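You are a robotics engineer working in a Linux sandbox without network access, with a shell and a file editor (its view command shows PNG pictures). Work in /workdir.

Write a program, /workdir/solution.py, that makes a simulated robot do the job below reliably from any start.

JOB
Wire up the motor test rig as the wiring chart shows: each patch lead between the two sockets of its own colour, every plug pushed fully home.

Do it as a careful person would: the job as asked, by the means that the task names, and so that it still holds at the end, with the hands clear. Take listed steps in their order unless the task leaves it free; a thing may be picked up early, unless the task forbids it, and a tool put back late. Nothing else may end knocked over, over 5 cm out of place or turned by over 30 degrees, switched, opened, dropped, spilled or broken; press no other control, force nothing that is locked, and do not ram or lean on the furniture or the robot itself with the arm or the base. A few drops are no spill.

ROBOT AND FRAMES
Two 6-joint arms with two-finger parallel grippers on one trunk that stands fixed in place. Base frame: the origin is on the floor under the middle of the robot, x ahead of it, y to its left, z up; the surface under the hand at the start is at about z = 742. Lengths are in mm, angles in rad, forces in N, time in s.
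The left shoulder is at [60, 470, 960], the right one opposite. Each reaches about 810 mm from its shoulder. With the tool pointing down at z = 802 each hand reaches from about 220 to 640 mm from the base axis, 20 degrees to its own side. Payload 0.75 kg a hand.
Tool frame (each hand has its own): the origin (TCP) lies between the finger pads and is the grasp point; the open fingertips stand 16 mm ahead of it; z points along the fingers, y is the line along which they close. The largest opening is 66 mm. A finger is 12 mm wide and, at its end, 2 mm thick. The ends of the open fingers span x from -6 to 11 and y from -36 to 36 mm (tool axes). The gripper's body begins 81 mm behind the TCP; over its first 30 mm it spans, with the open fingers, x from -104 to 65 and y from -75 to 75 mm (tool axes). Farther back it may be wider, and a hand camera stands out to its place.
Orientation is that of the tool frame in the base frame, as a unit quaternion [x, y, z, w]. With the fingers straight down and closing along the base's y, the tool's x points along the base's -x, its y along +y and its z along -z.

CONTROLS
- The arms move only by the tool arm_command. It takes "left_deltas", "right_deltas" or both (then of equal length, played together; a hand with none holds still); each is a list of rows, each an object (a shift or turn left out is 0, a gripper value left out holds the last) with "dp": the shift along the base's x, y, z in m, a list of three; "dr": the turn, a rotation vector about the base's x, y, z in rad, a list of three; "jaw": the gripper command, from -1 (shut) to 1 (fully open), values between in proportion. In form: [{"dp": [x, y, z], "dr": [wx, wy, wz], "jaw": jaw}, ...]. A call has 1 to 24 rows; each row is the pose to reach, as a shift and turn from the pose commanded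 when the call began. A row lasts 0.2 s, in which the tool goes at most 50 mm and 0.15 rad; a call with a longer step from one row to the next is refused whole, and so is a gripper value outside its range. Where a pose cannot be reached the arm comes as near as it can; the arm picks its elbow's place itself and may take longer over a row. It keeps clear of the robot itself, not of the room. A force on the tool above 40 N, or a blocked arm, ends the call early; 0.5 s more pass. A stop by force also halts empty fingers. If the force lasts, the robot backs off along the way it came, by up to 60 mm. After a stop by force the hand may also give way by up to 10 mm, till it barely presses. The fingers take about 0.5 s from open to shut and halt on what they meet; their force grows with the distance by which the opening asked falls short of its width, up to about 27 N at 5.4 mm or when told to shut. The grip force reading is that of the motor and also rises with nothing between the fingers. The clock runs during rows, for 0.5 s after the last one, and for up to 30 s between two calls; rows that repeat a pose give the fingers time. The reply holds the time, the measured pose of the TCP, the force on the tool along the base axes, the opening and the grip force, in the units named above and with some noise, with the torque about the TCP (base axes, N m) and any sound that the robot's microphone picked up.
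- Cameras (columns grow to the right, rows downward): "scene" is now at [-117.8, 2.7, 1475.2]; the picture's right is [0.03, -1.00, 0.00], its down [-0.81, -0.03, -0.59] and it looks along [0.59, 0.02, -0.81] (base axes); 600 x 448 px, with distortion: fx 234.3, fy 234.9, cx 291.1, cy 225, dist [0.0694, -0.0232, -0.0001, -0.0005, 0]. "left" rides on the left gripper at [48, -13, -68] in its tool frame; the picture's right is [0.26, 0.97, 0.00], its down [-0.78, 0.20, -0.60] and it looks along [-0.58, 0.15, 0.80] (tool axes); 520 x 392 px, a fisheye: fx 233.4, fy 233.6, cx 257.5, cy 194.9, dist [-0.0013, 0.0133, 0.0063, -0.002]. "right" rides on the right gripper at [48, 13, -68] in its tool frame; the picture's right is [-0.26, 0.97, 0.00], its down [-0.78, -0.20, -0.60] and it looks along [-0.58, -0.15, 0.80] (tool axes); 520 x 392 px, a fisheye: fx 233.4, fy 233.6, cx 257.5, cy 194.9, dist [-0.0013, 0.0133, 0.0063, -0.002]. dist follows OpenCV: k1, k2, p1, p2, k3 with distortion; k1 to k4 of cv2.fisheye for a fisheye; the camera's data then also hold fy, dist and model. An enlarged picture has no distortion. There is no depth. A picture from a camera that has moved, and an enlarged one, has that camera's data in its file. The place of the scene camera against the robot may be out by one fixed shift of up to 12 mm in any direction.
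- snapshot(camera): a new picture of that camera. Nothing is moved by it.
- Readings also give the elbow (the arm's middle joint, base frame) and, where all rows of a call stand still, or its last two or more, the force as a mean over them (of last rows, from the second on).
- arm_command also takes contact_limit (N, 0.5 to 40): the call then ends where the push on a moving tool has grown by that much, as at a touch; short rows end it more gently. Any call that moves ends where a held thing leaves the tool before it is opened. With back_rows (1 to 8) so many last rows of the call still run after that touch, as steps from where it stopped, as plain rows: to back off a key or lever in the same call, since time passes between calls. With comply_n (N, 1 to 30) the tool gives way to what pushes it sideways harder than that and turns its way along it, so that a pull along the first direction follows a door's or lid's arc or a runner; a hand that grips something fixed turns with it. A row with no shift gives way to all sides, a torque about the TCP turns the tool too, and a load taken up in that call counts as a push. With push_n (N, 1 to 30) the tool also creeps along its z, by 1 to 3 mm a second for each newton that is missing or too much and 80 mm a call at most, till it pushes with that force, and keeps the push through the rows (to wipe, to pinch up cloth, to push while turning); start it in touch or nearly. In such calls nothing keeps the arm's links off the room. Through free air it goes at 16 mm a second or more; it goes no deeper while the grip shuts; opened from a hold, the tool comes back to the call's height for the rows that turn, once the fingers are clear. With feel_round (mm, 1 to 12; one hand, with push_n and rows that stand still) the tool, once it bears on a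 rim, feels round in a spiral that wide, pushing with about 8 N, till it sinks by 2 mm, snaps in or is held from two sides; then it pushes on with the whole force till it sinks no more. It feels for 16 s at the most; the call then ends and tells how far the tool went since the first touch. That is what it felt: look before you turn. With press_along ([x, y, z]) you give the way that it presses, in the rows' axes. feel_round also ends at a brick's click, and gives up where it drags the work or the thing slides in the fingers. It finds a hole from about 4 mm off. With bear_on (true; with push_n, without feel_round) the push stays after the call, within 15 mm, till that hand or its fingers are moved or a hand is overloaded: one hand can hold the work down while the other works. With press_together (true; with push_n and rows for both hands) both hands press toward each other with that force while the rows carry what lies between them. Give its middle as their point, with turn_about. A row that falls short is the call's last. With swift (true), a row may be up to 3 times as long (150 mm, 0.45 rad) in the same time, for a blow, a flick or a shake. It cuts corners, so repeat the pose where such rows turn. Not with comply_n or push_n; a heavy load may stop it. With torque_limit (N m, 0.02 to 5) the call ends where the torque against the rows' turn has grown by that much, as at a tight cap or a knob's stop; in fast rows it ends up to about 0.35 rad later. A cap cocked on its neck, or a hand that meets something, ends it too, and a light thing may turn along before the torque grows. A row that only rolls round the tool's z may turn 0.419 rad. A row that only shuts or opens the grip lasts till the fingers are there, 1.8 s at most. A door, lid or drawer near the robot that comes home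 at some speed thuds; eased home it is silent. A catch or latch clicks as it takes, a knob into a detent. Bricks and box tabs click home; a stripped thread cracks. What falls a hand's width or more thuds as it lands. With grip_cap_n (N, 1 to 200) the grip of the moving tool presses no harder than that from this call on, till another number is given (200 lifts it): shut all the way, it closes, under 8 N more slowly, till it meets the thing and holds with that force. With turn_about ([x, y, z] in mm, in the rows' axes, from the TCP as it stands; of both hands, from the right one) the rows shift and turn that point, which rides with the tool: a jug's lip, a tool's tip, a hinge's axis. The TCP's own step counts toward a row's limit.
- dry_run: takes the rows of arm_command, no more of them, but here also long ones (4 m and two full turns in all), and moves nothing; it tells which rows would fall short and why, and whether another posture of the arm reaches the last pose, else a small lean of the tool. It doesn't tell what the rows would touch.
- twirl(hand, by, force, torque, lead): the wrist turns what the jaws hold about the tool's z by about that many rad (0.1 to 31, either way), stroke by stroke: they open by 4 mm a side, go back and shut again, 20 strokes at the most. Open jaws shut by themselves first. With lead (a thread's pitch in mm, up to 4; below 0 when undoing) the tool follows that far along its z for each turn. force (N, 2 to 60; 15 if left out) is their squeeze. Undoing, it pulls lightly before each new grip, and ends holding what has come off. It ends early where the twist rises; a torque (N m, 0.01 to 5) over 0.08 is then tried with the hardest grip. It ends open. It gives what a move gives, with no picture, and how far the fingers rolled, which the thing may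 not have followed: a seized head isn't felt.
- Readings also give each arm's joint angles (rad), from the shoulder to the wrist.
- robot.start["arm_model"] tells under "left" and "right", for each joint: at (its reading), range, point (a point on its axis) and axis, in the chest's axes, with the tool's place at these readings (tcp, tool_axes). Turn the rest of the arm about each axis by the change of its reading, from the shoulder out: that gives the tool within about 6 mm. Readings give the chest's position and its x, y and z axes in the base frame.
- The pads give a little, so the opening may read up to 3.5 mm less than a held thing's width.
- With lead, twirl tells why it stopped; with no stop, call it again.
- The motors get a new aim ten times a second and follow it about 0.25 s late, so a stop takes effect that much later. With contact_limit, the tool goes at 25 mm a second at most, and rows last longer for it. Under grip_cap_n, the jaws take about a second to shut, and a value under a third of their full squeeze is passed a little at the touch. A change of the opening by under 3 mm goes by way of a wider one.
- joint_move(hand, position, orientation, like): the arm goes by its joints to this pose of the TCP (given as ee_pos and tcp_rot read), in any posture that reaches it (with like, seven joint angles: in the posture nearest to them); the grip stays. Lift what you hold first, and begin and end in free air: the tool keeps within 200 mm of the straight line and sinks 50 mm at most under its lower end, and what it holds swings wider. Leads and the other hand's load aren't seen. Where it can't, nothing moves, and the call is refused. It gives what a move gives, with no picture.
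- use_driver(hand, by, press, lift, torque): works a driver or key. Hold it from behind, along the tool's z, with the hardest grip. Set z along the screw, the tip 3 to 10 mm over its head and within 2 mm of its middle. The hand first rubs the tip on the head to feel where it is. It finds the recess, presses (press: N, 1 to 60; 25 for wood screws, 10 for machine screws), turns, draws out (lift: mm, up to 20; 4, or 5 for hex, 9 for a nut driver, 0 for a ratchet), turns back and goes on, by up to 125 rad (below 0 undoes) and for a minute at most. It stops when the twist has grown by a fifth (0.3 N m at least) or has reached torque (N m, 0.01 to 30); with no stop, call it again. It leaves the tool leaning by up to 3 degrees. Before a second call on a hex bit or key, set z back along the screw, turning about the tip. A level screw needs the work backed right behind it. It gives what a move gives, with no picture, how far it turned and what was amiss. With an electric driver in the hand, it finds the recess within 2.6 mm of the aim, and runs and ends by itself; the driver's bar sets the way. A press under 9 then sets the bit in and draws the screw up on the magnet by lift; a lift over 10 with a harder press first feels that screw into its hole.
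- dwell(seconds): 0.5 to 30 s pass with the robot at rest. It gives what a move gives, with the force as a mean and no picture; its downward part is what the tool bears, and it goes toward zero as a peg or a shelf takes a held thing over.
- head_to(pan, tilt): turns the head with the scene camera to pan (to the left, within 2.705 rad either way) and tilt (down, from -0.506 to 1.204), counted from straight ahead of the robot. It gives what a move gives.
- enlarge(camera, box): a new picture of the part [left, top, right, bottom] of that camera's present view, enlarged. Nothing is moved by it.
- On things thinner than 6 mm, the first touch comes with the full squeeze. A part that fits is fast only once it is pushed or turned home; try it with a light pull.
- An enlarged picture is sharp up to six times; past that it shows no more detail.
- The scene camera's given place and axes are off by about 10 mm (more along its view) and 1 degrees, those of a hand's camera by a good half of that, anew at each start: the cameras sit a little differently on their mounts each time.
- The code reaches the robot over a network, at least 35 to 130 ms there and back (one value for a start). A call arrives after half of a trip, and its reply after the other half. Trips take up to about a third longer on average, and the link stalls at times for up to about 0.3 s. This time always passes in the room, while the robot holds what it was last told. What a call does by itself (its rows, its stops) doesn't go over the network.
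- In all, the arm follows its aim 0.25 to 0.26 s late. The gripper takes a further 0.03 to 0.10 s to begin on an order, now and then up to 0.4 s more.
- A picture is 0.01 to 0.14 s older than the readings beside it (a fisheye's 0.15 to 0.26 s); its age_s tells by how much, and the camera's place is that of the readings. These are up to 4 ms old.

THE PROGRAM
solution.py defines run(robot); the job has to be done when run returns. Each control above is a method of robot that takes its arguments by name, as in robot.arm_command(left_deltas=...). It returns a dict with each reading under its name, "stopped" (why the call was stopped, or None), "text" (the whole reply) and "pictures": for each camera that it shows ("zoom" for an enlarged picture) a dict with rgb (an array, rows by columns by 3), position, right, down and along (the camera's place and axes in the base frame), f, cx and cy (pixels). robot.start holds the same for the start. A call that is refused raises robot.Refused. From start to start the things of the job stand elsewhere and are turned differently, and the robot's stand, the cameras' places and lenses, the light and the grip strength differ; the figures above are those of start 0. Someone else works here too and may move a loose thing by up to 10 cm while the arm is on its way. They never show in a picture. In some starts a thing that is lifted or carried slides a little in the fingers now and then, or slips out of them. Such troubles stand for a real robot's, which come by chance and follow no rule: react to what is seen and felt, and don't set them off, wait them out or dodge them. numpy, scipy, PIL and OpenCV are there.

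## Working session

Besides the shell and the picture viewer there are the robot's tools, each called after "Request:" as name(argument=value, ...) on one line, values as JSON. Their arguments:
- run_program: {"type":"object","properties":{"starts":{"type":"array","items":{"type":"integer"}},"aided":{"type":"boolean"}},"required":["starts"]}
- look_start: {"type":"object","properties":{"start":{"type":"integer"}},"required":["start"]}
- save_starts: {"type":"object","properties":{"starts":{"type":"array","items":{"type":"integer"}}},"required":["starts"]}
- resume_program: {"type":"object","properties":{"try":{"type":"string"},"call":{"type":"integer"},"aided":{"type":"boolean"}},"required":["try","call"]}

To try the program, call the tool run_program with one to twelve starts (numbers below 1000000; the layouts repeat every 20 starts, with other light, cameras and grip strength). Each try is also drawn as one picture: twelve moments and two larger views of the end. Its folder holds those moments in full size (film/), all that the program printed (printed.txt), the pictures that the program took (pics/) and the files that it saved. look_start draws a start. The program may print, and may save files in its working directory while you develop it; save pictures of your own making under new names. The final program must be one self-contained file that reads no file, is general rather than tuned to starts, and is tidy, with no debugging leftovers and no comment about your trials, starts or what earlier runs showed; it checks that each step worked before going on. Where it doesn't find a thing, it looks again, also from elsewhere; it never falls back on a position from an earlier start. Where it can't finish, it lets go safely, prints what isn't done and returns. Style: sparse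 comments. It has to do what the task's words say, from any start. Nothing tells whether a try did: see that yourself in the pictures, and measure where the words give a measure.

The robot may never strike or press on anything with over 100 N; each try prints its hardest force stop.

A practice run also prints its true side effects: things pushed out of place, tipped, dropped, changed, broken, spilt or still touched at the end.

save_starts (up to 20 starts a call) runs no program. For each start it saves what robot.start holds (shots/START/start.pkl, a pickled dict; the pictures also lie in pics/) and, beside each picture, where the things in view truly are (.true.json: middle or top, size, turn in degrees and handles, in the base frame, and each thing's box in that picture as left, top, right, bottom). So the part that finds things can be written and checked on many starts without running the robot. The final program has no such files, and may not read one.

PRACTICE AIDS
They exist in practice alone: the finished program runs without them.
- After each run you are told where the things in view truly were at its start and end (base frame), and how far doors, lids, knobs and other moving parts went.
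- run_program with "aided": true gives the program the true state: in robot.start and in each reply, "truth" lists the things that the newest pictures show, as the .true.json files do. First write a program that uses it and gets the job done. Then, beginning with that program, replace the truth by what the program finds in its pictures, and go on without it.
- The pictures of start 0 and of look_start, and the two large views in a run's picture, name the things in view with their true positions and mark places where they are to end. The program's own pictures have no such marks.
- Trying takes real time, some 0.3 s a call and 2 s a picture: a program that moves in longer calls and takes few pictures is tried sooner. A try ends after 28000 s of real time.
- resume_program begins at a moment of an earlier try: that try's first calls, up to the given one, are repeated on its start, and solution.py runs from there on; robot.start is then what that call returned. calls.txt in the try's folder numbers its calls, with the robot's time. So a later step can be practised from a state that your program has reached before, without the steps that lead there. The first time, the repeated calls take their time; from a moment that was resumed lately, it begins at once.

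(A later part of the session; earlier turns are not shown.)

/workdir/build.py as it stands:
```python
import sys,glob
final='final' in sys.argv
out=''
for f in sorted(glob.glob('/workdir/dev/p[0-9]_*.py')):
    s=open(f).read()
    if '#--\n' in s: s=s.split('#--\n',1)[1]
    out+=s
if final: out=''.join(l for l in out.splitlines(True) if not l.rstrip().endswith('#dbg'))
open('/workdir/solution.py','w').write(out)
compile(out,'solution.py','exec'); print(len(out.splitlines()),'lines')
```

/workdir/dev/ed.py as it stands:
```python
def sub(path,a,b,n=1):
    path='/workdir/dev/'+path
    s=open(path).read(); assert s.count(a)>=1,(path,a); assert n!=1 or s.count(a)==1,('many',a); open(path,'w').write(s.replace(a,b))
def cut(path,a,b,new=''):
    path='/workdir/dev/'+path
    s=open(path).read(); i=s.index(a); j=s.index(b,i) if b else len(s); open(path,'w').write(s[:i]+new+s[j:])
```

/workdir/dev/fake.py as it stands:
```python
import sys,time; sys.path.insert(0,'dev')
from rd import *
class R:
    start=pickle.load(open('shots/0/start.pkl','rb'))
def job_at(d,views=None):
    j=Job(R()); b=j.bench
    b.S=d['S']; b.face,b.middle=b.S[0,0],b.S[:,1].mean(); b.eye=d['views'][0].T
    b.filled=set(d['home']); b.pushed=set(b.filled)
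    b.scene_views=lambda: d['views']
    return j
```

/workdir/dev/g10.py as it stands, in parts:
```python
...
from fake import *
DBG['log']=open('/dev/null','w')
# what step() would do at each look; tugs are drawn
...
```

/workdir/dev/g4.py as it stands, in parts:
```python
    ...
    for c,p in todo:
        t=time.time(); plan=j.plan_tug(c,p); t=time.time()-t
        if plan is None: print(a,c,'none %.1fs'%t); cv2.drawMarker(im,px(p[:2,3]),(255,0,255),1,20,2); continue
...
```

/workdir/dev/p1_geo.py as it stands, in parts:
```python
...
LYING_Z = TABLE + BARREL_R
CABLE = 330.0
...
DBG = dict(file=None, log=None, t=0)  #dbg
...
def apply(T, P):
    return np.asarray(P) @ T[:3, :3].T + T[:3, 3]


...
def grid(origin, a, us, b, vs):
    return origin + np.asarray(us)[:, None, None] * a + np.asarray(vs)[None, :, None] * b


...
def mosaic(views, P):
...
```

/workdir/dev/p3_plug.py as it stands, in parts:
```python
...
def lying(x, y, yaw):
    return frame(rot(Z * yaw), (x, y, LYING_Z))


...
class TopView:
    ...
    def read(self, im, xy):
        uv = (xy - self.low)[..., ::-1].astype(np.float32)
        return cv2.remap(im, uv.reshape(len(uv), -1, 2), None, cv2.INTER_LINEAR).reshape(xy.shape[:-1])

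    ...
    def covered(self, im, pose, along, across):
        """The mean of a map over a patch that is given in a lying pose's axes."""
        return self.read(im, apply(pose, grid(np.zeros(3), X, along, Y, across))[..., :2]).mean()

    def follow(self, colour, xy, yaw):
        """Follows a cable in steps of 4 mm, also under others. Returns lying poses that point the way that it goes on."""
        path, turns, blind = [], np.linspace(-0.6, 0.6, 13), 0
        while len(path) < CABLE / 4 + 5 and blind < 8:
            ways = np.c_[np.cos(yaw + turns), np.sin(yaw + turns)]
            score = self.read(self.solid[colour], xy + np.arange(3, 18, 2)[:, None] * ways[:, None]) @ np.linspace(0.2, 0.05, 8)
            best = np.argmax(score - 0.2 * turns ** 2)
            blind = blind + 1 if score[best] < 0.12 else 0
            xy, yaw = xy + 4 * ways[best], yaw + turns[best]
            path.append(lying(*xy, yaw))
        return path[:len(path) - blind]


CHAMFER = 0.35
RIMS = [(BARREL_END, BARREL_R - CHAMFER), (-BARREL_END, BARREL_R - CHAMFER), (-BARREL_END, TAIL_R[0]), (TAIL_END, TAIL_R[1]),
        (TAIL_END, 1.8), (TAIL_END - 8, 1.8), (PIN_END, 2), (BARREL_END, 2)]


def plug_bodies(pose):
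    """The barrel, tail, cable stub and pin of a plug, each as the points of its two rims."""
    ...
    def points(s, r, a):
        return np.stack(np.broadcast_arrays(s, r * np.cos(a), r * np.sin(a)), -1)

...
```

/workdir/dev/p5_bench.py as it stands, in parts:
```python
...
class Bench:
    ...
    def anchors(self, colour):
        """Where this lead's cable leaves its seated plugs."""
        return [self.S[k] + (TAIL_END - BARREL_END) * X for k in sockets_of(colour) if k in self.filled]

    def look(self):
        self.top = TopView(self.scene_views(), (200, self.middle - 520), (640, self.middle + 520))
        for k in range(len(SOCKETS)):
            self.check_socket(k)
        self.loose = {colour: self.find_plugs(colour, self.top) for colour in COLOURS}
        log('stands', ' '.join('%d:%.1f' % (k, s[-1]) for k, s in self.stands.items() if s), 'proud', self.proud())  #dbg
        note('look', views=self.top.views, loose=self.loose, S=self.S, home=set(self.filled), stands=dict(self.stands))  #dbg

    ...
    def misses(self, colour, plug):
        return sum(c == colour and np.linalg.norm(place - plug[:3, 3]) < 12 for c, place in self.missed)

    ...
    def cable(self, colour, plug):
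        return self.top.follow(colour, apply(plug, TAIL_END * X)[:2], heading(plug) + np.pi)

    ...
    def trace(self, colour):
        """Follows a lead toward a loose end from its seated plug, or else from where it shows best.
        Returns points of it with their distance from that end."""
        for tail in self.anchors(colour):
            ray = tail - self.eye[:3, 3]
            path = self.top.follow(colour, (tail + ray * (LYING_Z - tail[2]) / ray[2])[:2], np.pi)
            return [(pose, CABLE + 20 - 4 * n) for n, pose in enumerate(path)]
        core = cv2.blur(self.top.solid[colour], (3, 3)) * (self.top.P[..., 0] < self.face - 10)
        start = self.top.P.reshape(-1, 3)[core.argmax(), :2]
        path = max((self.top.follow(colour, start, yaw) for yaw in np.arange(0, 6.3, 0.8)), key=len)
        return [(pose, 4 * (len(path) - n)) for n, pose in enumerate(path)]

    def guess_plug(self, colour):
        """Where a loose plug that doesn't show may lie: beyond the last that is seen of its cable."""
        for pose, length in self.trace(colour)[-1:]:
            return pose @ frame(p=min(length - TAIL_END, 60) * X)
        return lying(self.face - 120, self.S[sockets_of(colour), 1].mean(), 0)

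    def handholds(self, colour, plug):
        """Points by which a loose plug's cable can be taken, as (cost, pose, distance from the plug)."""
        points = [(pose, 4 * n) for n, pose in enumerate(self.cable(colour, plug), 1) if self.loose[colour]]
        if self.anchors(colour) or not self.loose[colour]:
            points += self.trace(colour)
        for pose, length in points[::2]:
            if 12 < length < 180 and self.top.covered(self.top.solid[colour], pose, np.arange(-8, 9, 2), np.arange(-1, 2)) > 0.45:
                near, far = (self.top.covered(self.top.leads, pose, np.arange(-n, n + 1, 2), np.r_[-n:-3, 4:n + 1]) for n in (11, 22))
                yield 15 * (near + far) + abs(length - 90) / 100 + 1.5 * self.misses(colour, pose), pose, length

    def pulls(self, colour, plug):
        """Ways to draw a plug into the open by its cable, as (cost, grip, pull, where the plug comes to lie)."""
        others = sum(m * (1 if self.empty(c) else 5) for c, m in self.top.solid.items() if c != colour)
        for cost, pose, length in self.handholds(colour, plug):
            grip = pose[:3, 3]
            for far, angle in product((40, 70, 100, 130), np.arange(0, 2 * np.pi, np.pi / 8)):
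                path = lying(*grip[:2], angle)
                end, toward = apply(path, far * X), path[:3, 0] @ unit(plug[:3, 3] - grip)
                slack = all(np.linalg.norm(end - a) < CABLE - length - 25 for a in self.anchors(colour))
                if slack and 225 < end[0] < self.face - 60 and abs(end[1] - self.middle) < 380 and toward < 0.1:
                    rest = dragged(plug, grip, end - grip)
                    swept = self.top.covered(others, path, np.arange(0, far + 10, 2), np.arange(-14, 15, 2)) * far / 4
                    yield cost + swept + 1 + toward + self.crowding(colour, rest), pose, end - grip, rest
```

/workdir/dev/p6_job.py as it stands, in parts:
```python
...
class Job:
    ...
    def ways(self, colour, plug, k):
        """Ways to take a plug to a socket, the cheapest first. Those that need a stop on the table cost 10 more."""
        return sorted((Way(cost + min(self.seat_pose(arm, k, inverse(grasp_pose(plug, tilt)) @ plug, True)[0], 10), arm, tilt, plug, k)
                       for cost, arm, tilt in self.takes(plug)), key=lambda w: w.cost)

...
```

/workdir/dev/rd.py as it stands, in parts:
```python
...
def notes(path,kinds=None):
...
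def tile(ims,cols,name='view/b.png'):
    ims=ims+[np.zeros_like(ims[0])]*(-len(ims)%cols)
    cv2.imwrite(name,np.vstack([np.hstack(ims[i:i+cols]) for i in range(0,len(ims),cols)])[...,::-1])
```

View /workdir/view/b.png

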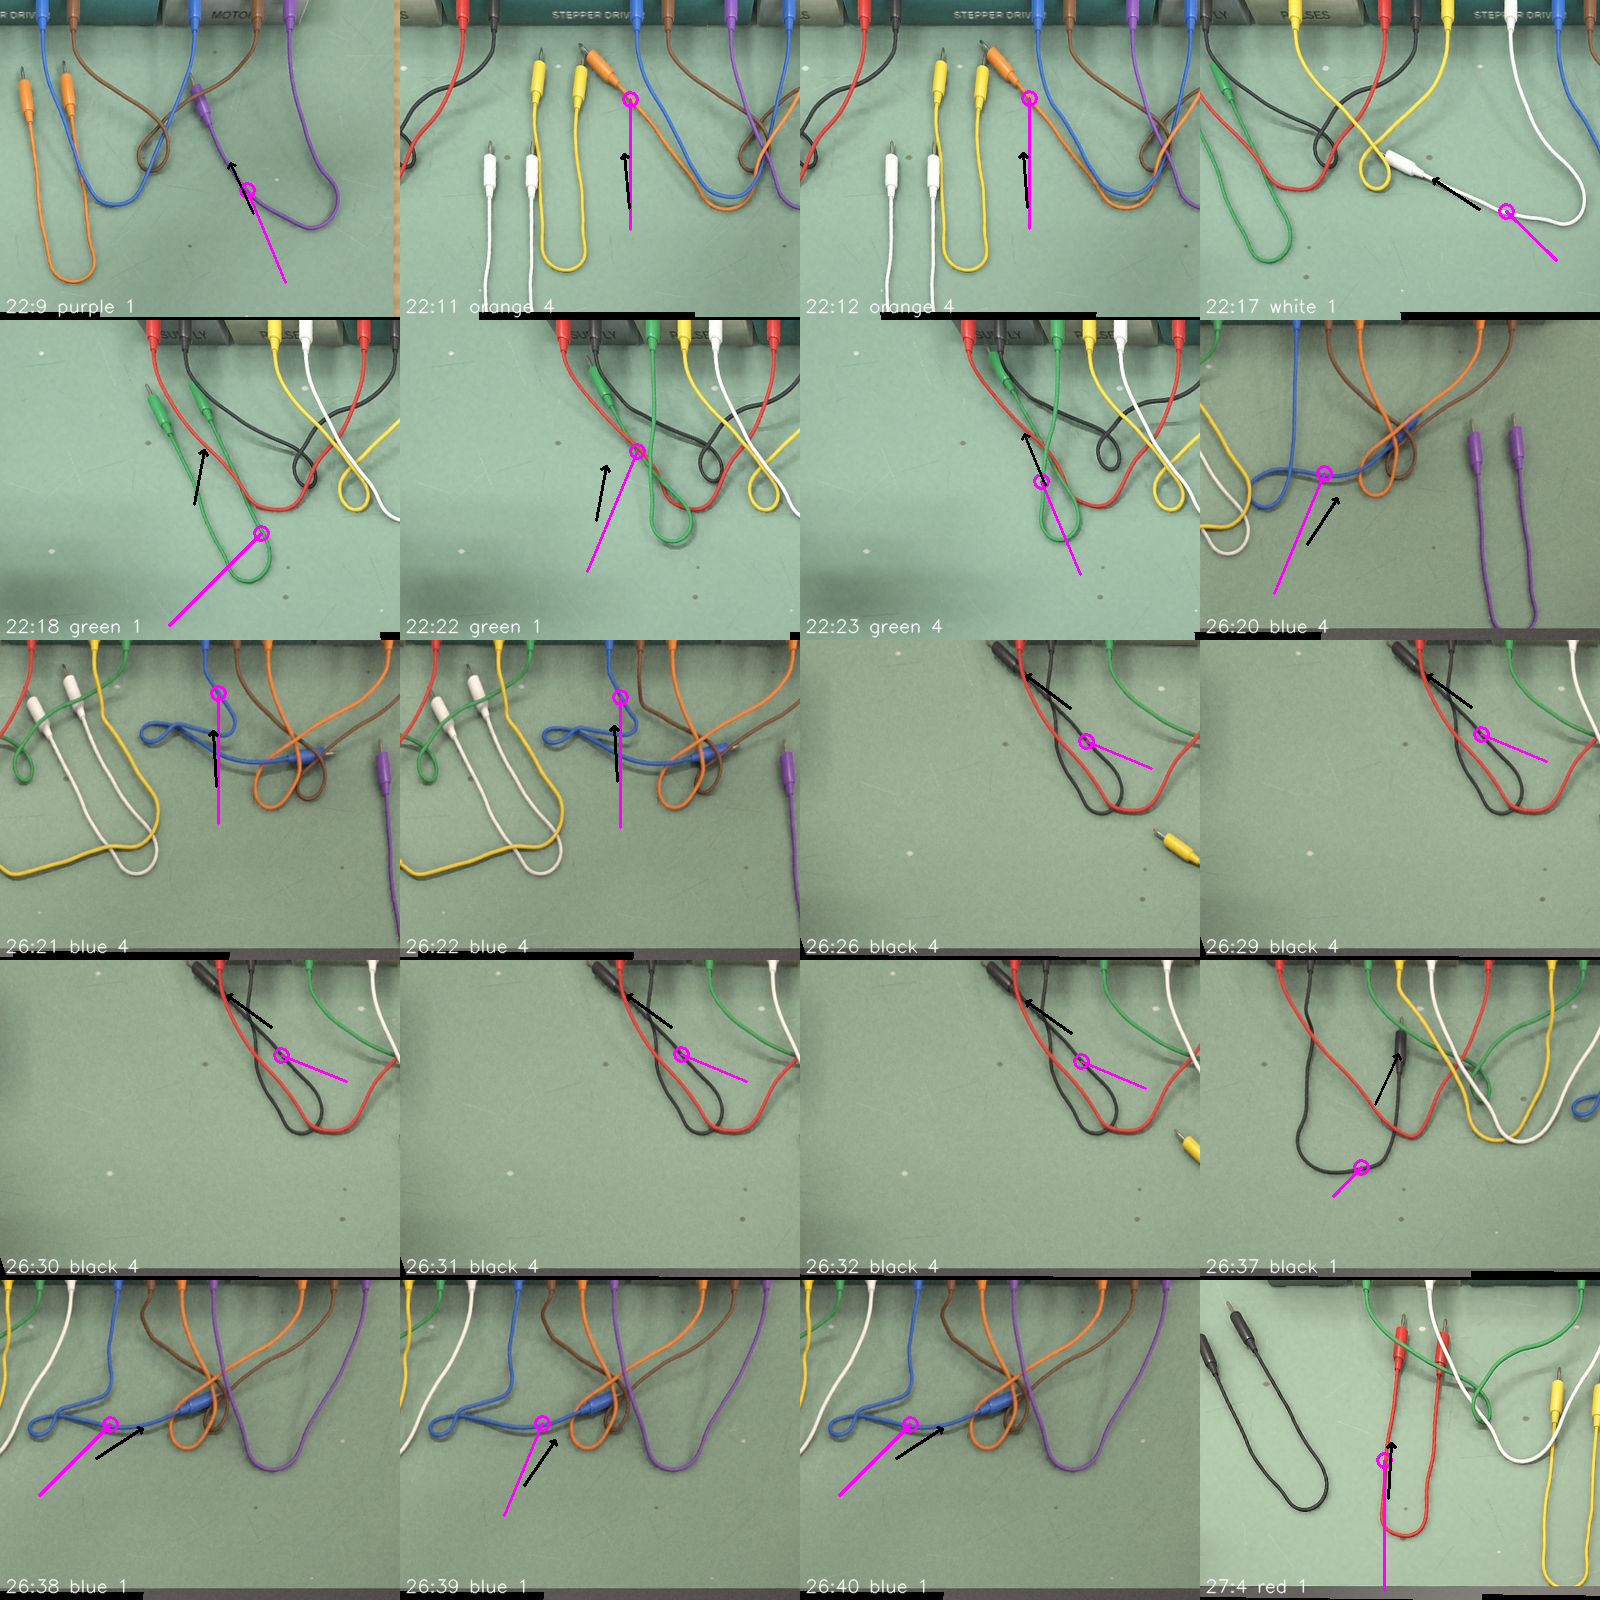

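```bash
cd /workdir; cat > /tmp/e.py <<'E'
import sys; sys.path.insert(0,'dev')
from ed import *
sub('p3_plug.py',"""        path, turns, blind = [], np.linspace(-0.6, 0.6, 13), 0
""","""        path, ahead, turns, blind = [], self.solid[colour].copy(), np.linspace(-0.6, 0.6, 13), 0
""")
sub('p3_plug.py',"score = self.read(self.solid[colour], xy +","score = self.read(ahead, xy +")
sub('p3_plug.py',"""            xy, yaw = xy + 4 * ways[best]""","""            cv2.circle(ahead, [round(v) for v in (xy - self.low)[::-1]], 4, 0, -1)
            xy, yaw = xy + 4 * ways[best]""")
cut('p5_bench.py',"""        for pose, length in points[::2]:""","""    def pulls(""","""        own, others = self.top.solid[colour], self.top.leads - self.top.solid[colour]
        for pose, length in points[::2]:
            if 12 < length < 180 and self.top.covered(own, pose, np.arange(-8, 9, 2), np.arange(-1, 2)) > 0.45:
                near, far = (self.top.covered(self.top.leads, pose, np.arange(-n, n + 1, 2), np.r_[-n:-3, 4:n + 1]) for n in (11, 22))
                caught = self.top.covered(others, pose, np.arange(-9, 10), np.arange(-8, 9))
                yield 15 * (near + far) + 30 * caught + abs(length - 90) / 100 + 1.5 * self.misses(colour, pose), pose, length

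""")
E
python3 /tmp/e.py; python3 build.py; sed -i 's/j.plan_tug(c,p)/j.plan_tug(c,p,4 if cs else 0)/' dev/g4.py; python3 dev/g4.py 015_start26:21:blue 015_start26:25:blue 015_start26:24:blue 015_start22:22:green 015_start24:30:white 016_start28:22:orange 016_start28:19:red 016_start44:17:brown
```

```text
1474 lines
015_start26:21:blue blue [ 431. -281.] right 30 [ 422. -195.] [-120.   50.] [ 368. -201.] 0.3s
015_start26:25:blue blue none 0.0s
015_start26:24:blue blue none 0.0s
015_start22:22:green green [476. 346.] left 22 [389. 293.] [-120.   50.] [370. 335.] 0.2s
015_start24:30:white white [481. 162.] left 30 [335. 138.] [-37.  15.] [446. 159.] 0.2s
016_start28:22:orange orange [ 266. -235.] right 30 [ 342. -176.] [100.   0.] [ 349. -201.] 0.1s
016_start28:19:red red [225.  14.] right 30 [255. -12.] [92. 38.] [309.  17.] 0.2s
016_start44:17:brown brown [ 470. -315.] right 30 [ 423. -286.] [-49.  49.] [ 415. -272.] 0.2s
```

View /workdir/view/b.png

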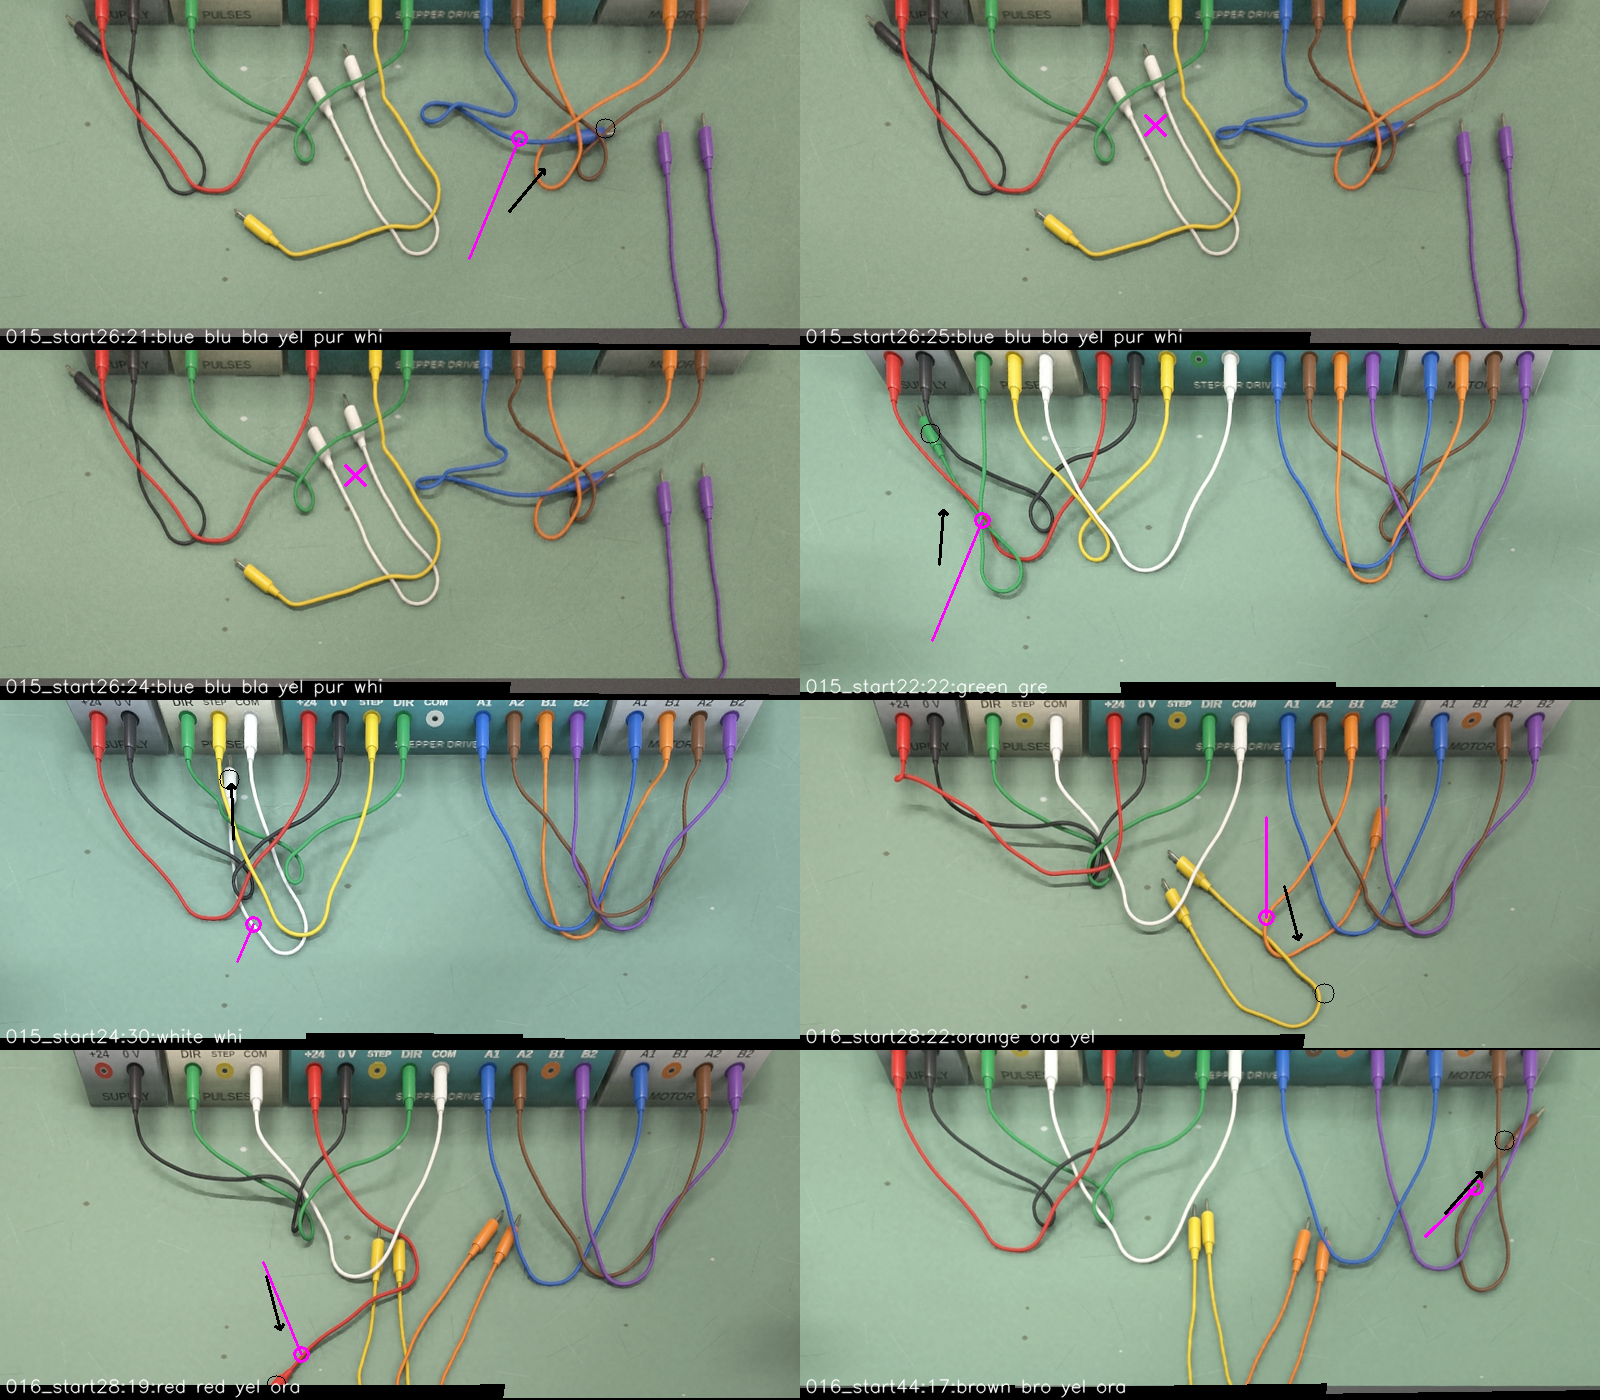

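```bash
cd /workdir; cat > /tmp/e.py <<'E'
import sys; sys.path.insert(0,'dev')
from ed import *
cut('p3_plug.py',"""    def follow(self, colour, xy, yaw):""","""CHAMFER = 0.35""","""    def follow(self, colour, xy, yaw):
        \"\"\"Follows a cable in steps of 4 mm, also under others. Returns lying poses that point the way that it goes on.\"\"\"
        own, turns = cv2.GaussianBlur(self.solid[colour], (0, 0), 1), np.linspace(-0.9, 0.9, 13)
        paths, scores, best = np.array([[[*xy, yaw]]]), np.zeros(1), (0, [])
        while paths.shape[1] < CABLE / 4 + 12 and scores[0] > best[0] - 6:
            yaws = paths[:, -1, 2:] + turns
            ends = paths[:, -1:, :2] + 4 * np.dstack([np.cos(yaws), np.sin(yaws)])
            fresh = (((ends[:, :, None] - paths[:, None, :-2, :2]) ** 2).sum(-1) > 16).all(-1)
            gain = np.maximum(self.read(own, ends) * fresh, 0.2 * self.read(self.leads, ends)) - 0.3 - 1.2 * turns ** 2
            steps, totals = np.dstack([ends, yaws]).reshape(-1, 3), (scores[:, None] + gain).ravel()
            order = np.argsort(-totals)
            kept = order[np.sort(np.unique(np.round(steps[order] / [3, 3, 0.35]) @ [1e6, 1e3, 1], return_index=True)[1])[:70]]
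            paths, scores = np.concatenate([paths[kept // len(turns)], steps[kept, None]], 1), totals[kept]
            if scores[0] > best[0]:
                best = scores[0], paths[0, 1:]
        return [lying(*step) for step in best[1]]


""")
E
python3 /tmp/e.py; python3 build.py
cat > dev/g11.py <<'E'
import sys; sys.path.insert(0,'dev')
from fake import *
DBG['log']=open('/dev/null','w')
ims=[]
for a in sys.argv[1:]:
    run,i,c=a.split(':'); d=list(notes('runs/'+run,('look',)))[int(i)][2]
    j=job_at(d); b=j.bench; b.look()
    t=time.time(); tr=b.trace(c); t=time.time()-t; g=b.guess_plug(c)
    y=np.mean([p[1,3] for p,_ in tr]) if tr else 0
    P=grid(np.array([540,y+130,LYING_Z]),-X,np.arange(0,300,0.66),-Y,np.arange(0,264,0.66))
    im=np.clip(255*(mosaic(d['views'],P)[0]/255)**0.8,0,255).astype(np.uint8).copy()
    px=lambda q:(int((y+130-q[1])/0.66),int((540-q[0])/0.66))
    for n,(p,l) in enumerate(tr):
        cv2.circle(im,px(p[:2,3]),1,(255,0,255),-1)
        if n%10==0: cv2.putText(im,'%d'%l,px(p[:2,3]-5),0,0.45,(255,0,255),1,cv2.LINE_AA)
    for pl in b.loose[c]:
        for n,p in enumerate(b.cable(c,pl)):
            cv2.circle(im,px(p[:2,3]+1.5),1,(0,255,255),-1)
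            if n%10==0: cv2.putText(im,'%d'%(4*n),px(p[:2,3]+[3,28]),0,0.45,(0,255,255),1,cv2.LINE_AA)
    cv2.arrowedLine(im,px(apply(g,-25*X)),px(apply(g,30*X)),(0,0,0),1)
    cv2.putText(im,'%s %.2fs'%(a,t),(5,445),0,0.6,(255,255,255),1,cv2.LINE_AA); ims.append(im)
tile(ims,4)
E
python3 dev/g11.py 015_start26:21:blue 015_start26:25:blue 015_start26:24:blue 015_start22:22:green 015_start24:30:white 016_start28:22:orange 016_start28:19:red 016_start44:17:brown 015_start26:29:black 015_start27:23:orange 016_start44:21:brown 015_start22:27:green
```

```text
1478 lines
```

View /workdir/view/b.png

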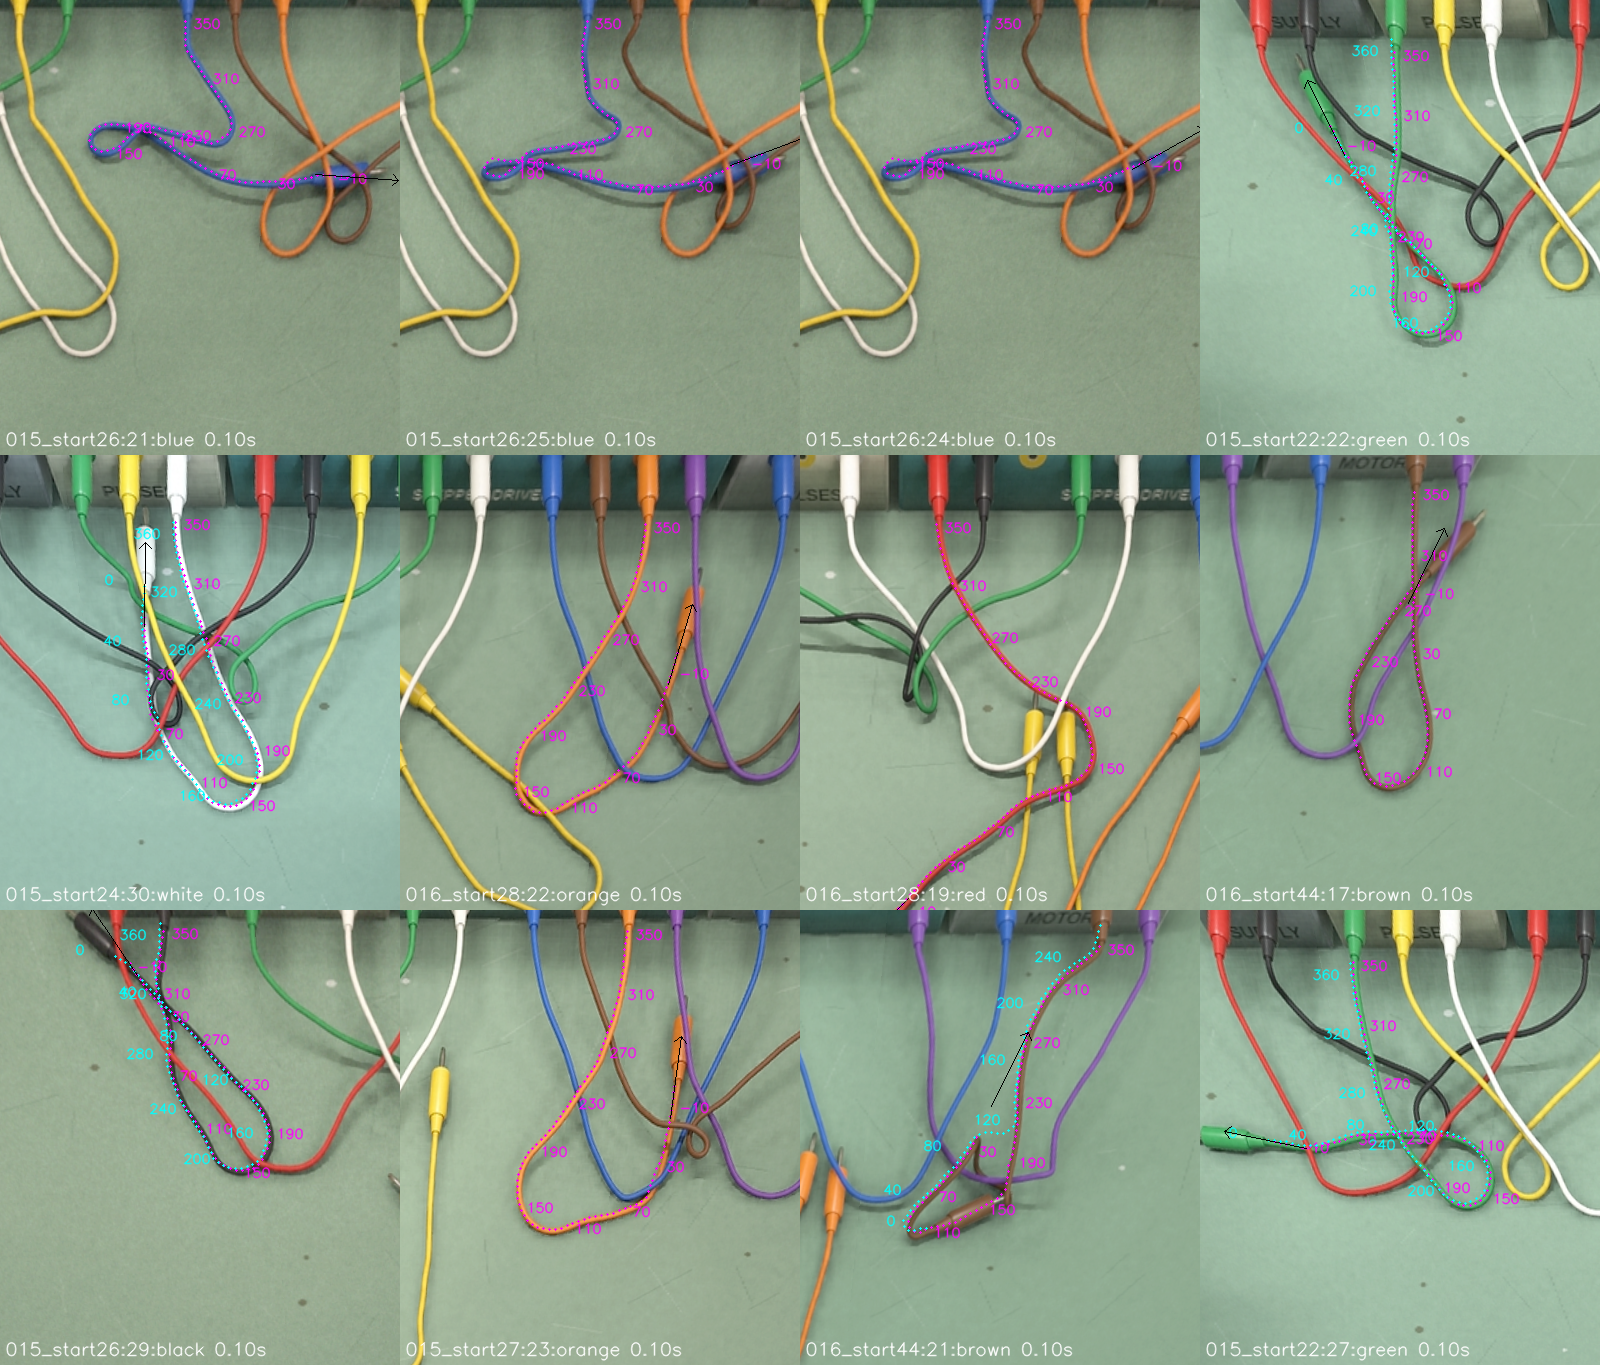

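```bash
cd /workdir; cat > /tmp/e.py <<'E'
import sys; sys.path.insert(0,'dev')
from ed import *
sub('p3_plug.py',"paths[:, None, :-2, :2]) ** 2).sum(-1) > 16).all(-1)","paths[:, None, :-3, :2]) ** 2).sum(-1) > 64).all(-1)")
sub('p3_plug.py',"gain = np.maximum(self.read(own, ends) * fresh, 0.2 * self.read(self.leads, ends)) - 0.3 - 1.2 * turns ** 2",
"gain = np.maximum(self.read(own, ends) * fresh, 0.25 * self.read(self.leads, ends)) - 0.3 - np.abs(turns) * (0.9 + 0.5 * np.abs(turns))")
sub('p3_plug.py',"paths.shape[1] < CABLE / 4 + 12 and scores[0] > best[0] - 6","paths.shape[1] < CABLE / 4 + 20 and scores[0] > best[0] - 8")
sub('p3_plug.py',"[1])[:70]]","[1])[:120]]")
sub('p5_bench.py',"CABLE + 20 - 4 * n","CABLE + 40 - 4 * n")
E
python3 /tmp/e.py; python3 build.py
python3 dev/g11.py 015_start26:21:blue 015_start26:25:blue 015_start26:24:blue 015_start22:22:green 015_start24:30:white 016_start28:22:orange 016_start28:19:red 016_start44:17:brown 015_start26:29:black 015_start27:23:orange 016_start44:21:brown 016_start28:10:black
```

```text
1478 lines
```

View /workdir/view/b.png

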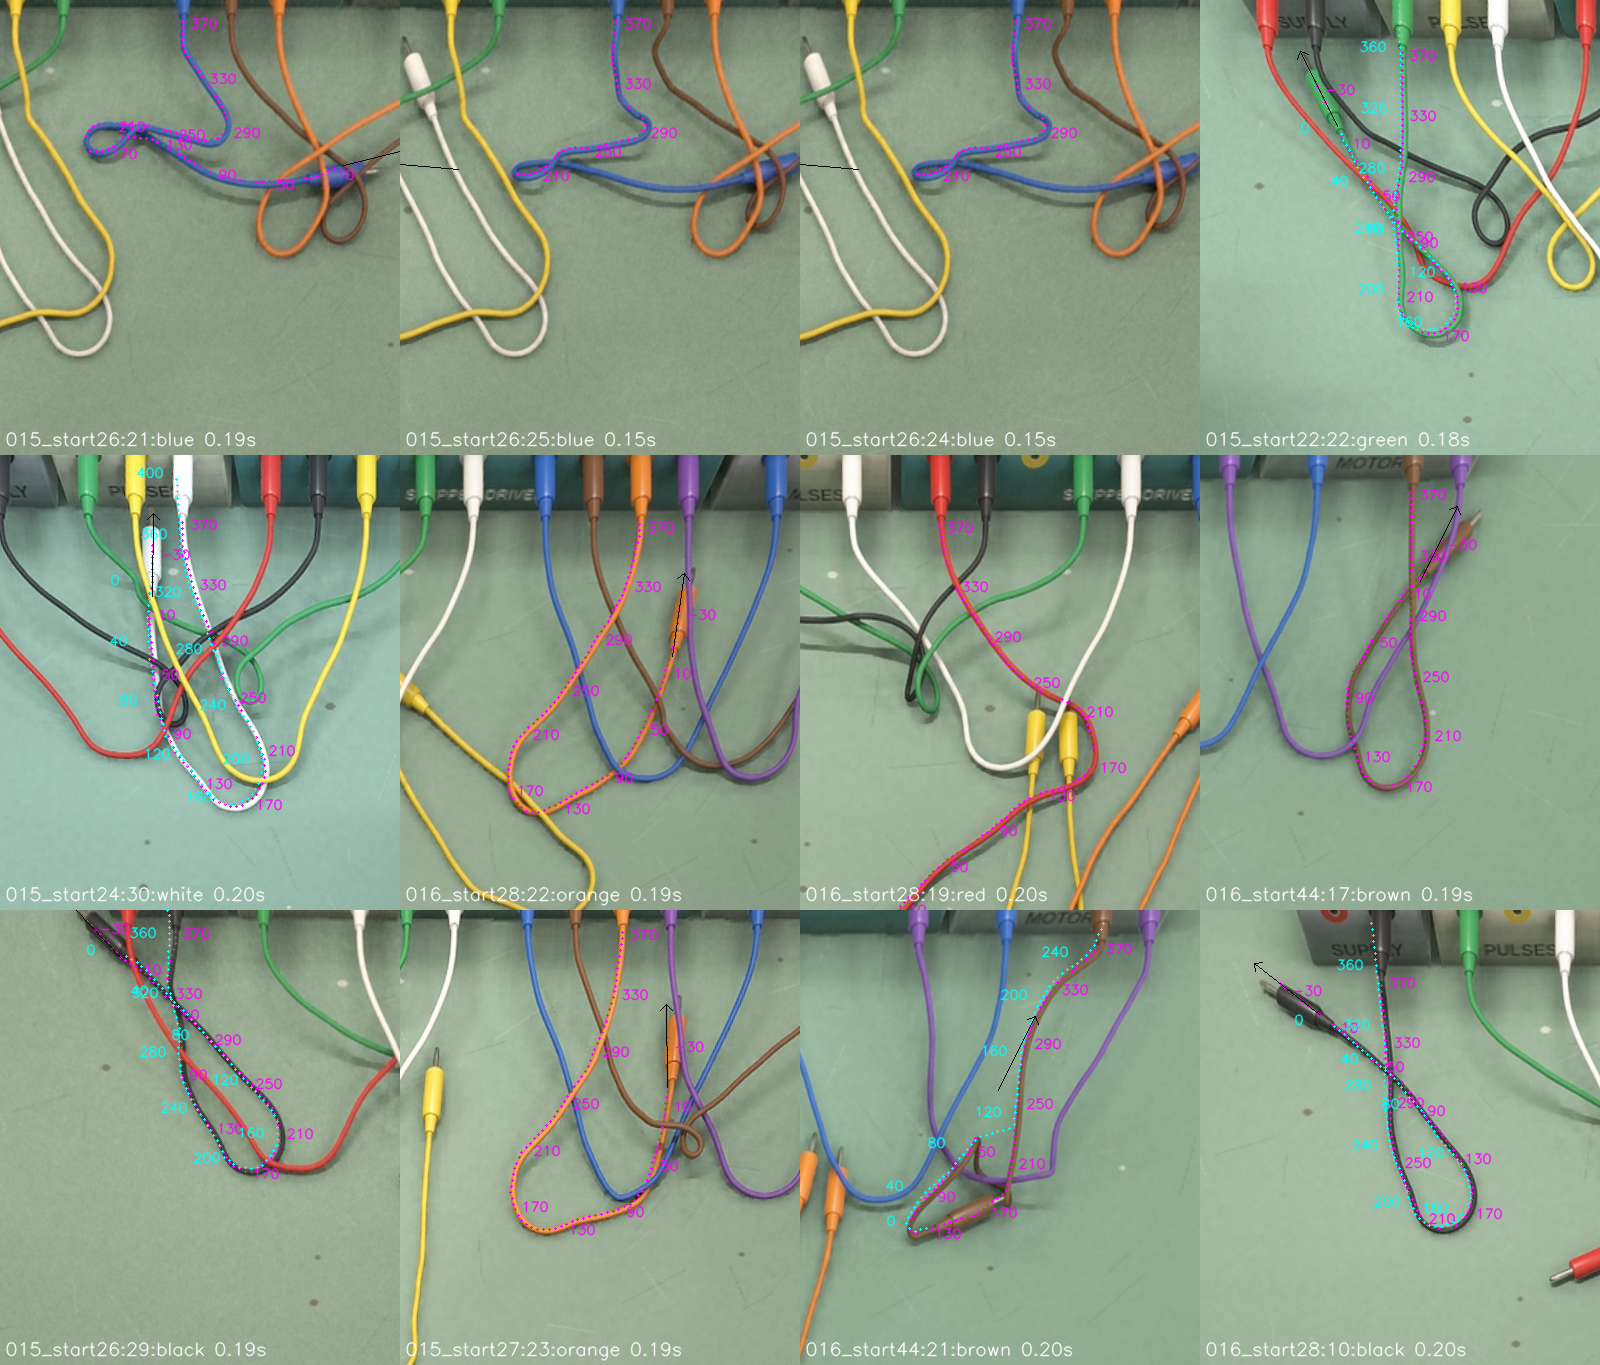

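```bash
cd /workdir; cat > /tmp/e.py <<'E'
import sys; sys.path.insert(0,'dev')
from ed import *
sub('p3_plug.py',"** 2).sum(-1) > 64).all(-1)","** 2).sum(-1) > 49).all(-1)")
sub('p3_plug.py',"- 0.3 - np.abs(turns) * (0.9 + 0.5 * np.abs(turns))","- 0.4 - 0.7 * np.abs(turns)")
sub('p3_plug.py',"0.25 * self.read(self.leads, ends)","0.35 * self.read(self.leads, ends)")
sub('p5_bench.py',"CABLE + 40 - 4 * n","CABLE + 30 - 4 * n")
sub('p5_bench.py',"""        points = [(pose, 4 * n) for n, pose in enumerate(self.cable(colour, plug), 1) if self.loose[colour]]
        if self.anchors(colour) or not self.loose[colour]:
            points += self.trace(colour)
""","""        points = [(pose, 4 * n) for n, pose in enumerate(self.cable(colour, plug), 1)] if self.loose[colour] else self.trace(colour)
""")
E
python3 /tmp/e.py; python3 build.py
python3 dev/g11.py 015_start26:21:blue 015_start26:25:blue 015_start26:24:blue 015_start22:22:green 015_start24:30:white 016_start28:22:orange 016_start44:17:brown 015_start26:29:black
```

```text
1476 lines
```

View /workdir/view/b.png

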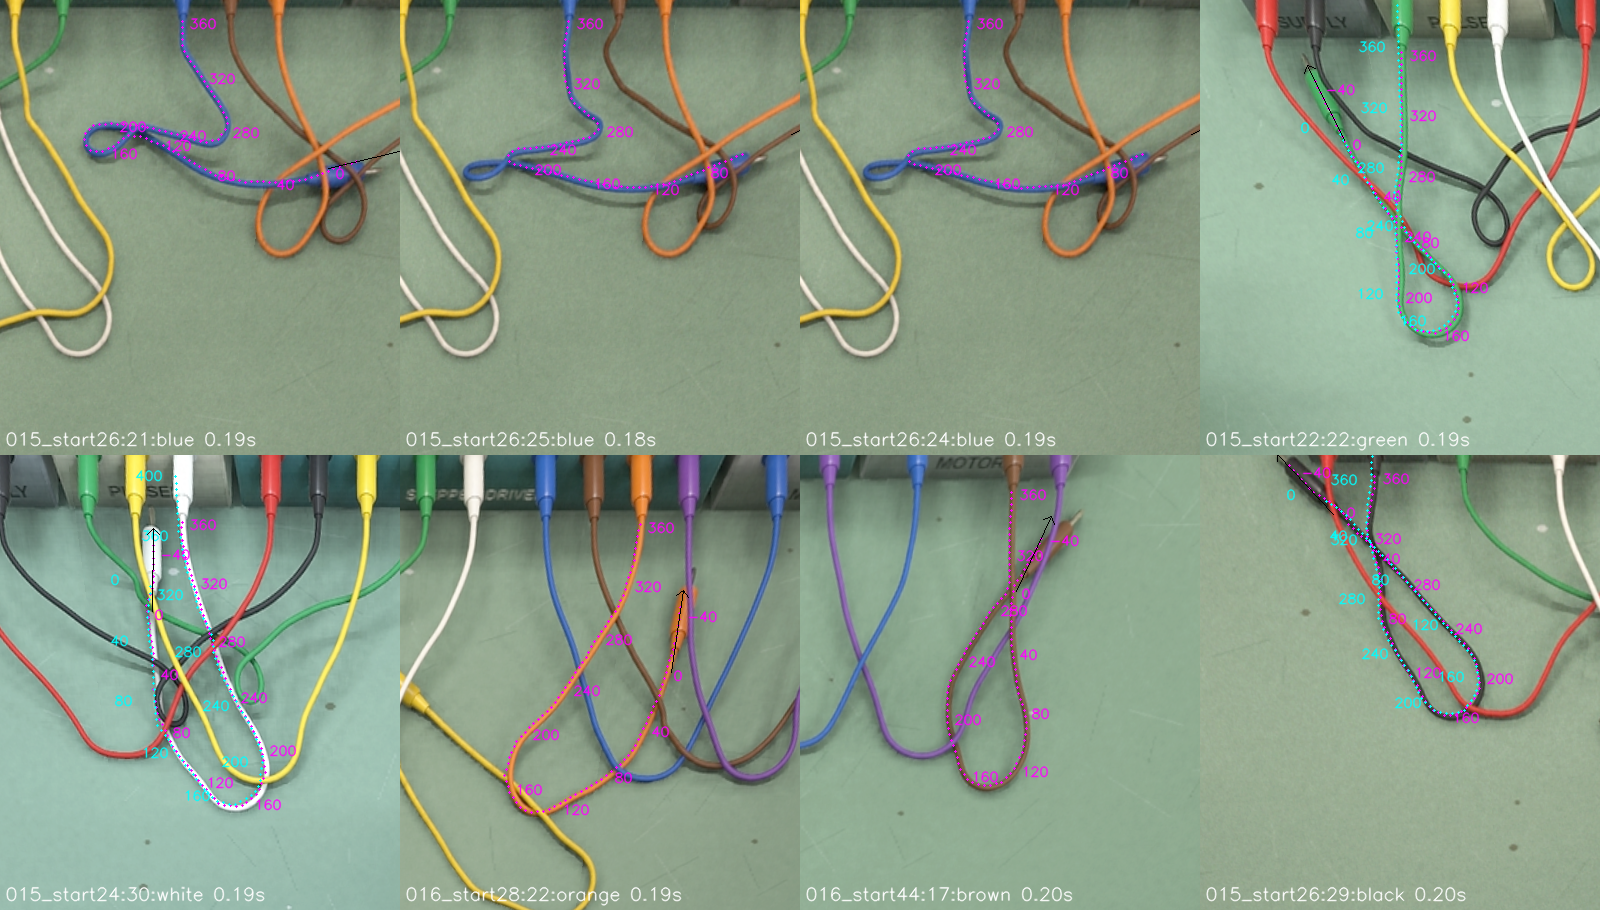

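```bash
cd /workdir; cat > /tmp/e.py <<'E'
import sys; sys.path.insert(0,'dev')
from ed import *
sub('p3_plug.py',"** 2).sum(-1) > 49).all(-1)","** 2).sum(-1) > 64).all(-1)")
sub('p3_plug.py',"0.35 * self.read(self.leads, ends)) - 0.4 - 0.7 * np.abs(turns)","0.5 * self.read(self.leads, ends)) - 0.5 - 0.9 * np.abs(turns)")
sub('p3_plug.py',"own, turns = cv2.GaussianBlur(self.solid[colour], (0, 0), 1), np","own, turns = np.minimum(1.4 * cv2.GaussianBlur(self.solid[colour], (0, 0), 1), 1), np")
E
python3 /tmp/e.py; python3 build.py
python3 dev/g11.py 015_start26:21:blue 015_start26:25:blue 016_start28:10:black 015_start22:22:green 015_start24:30:white 016_start28:22:orange 016_start44:17:brown 015_start26:29:black
```

```text
1476 lines
```

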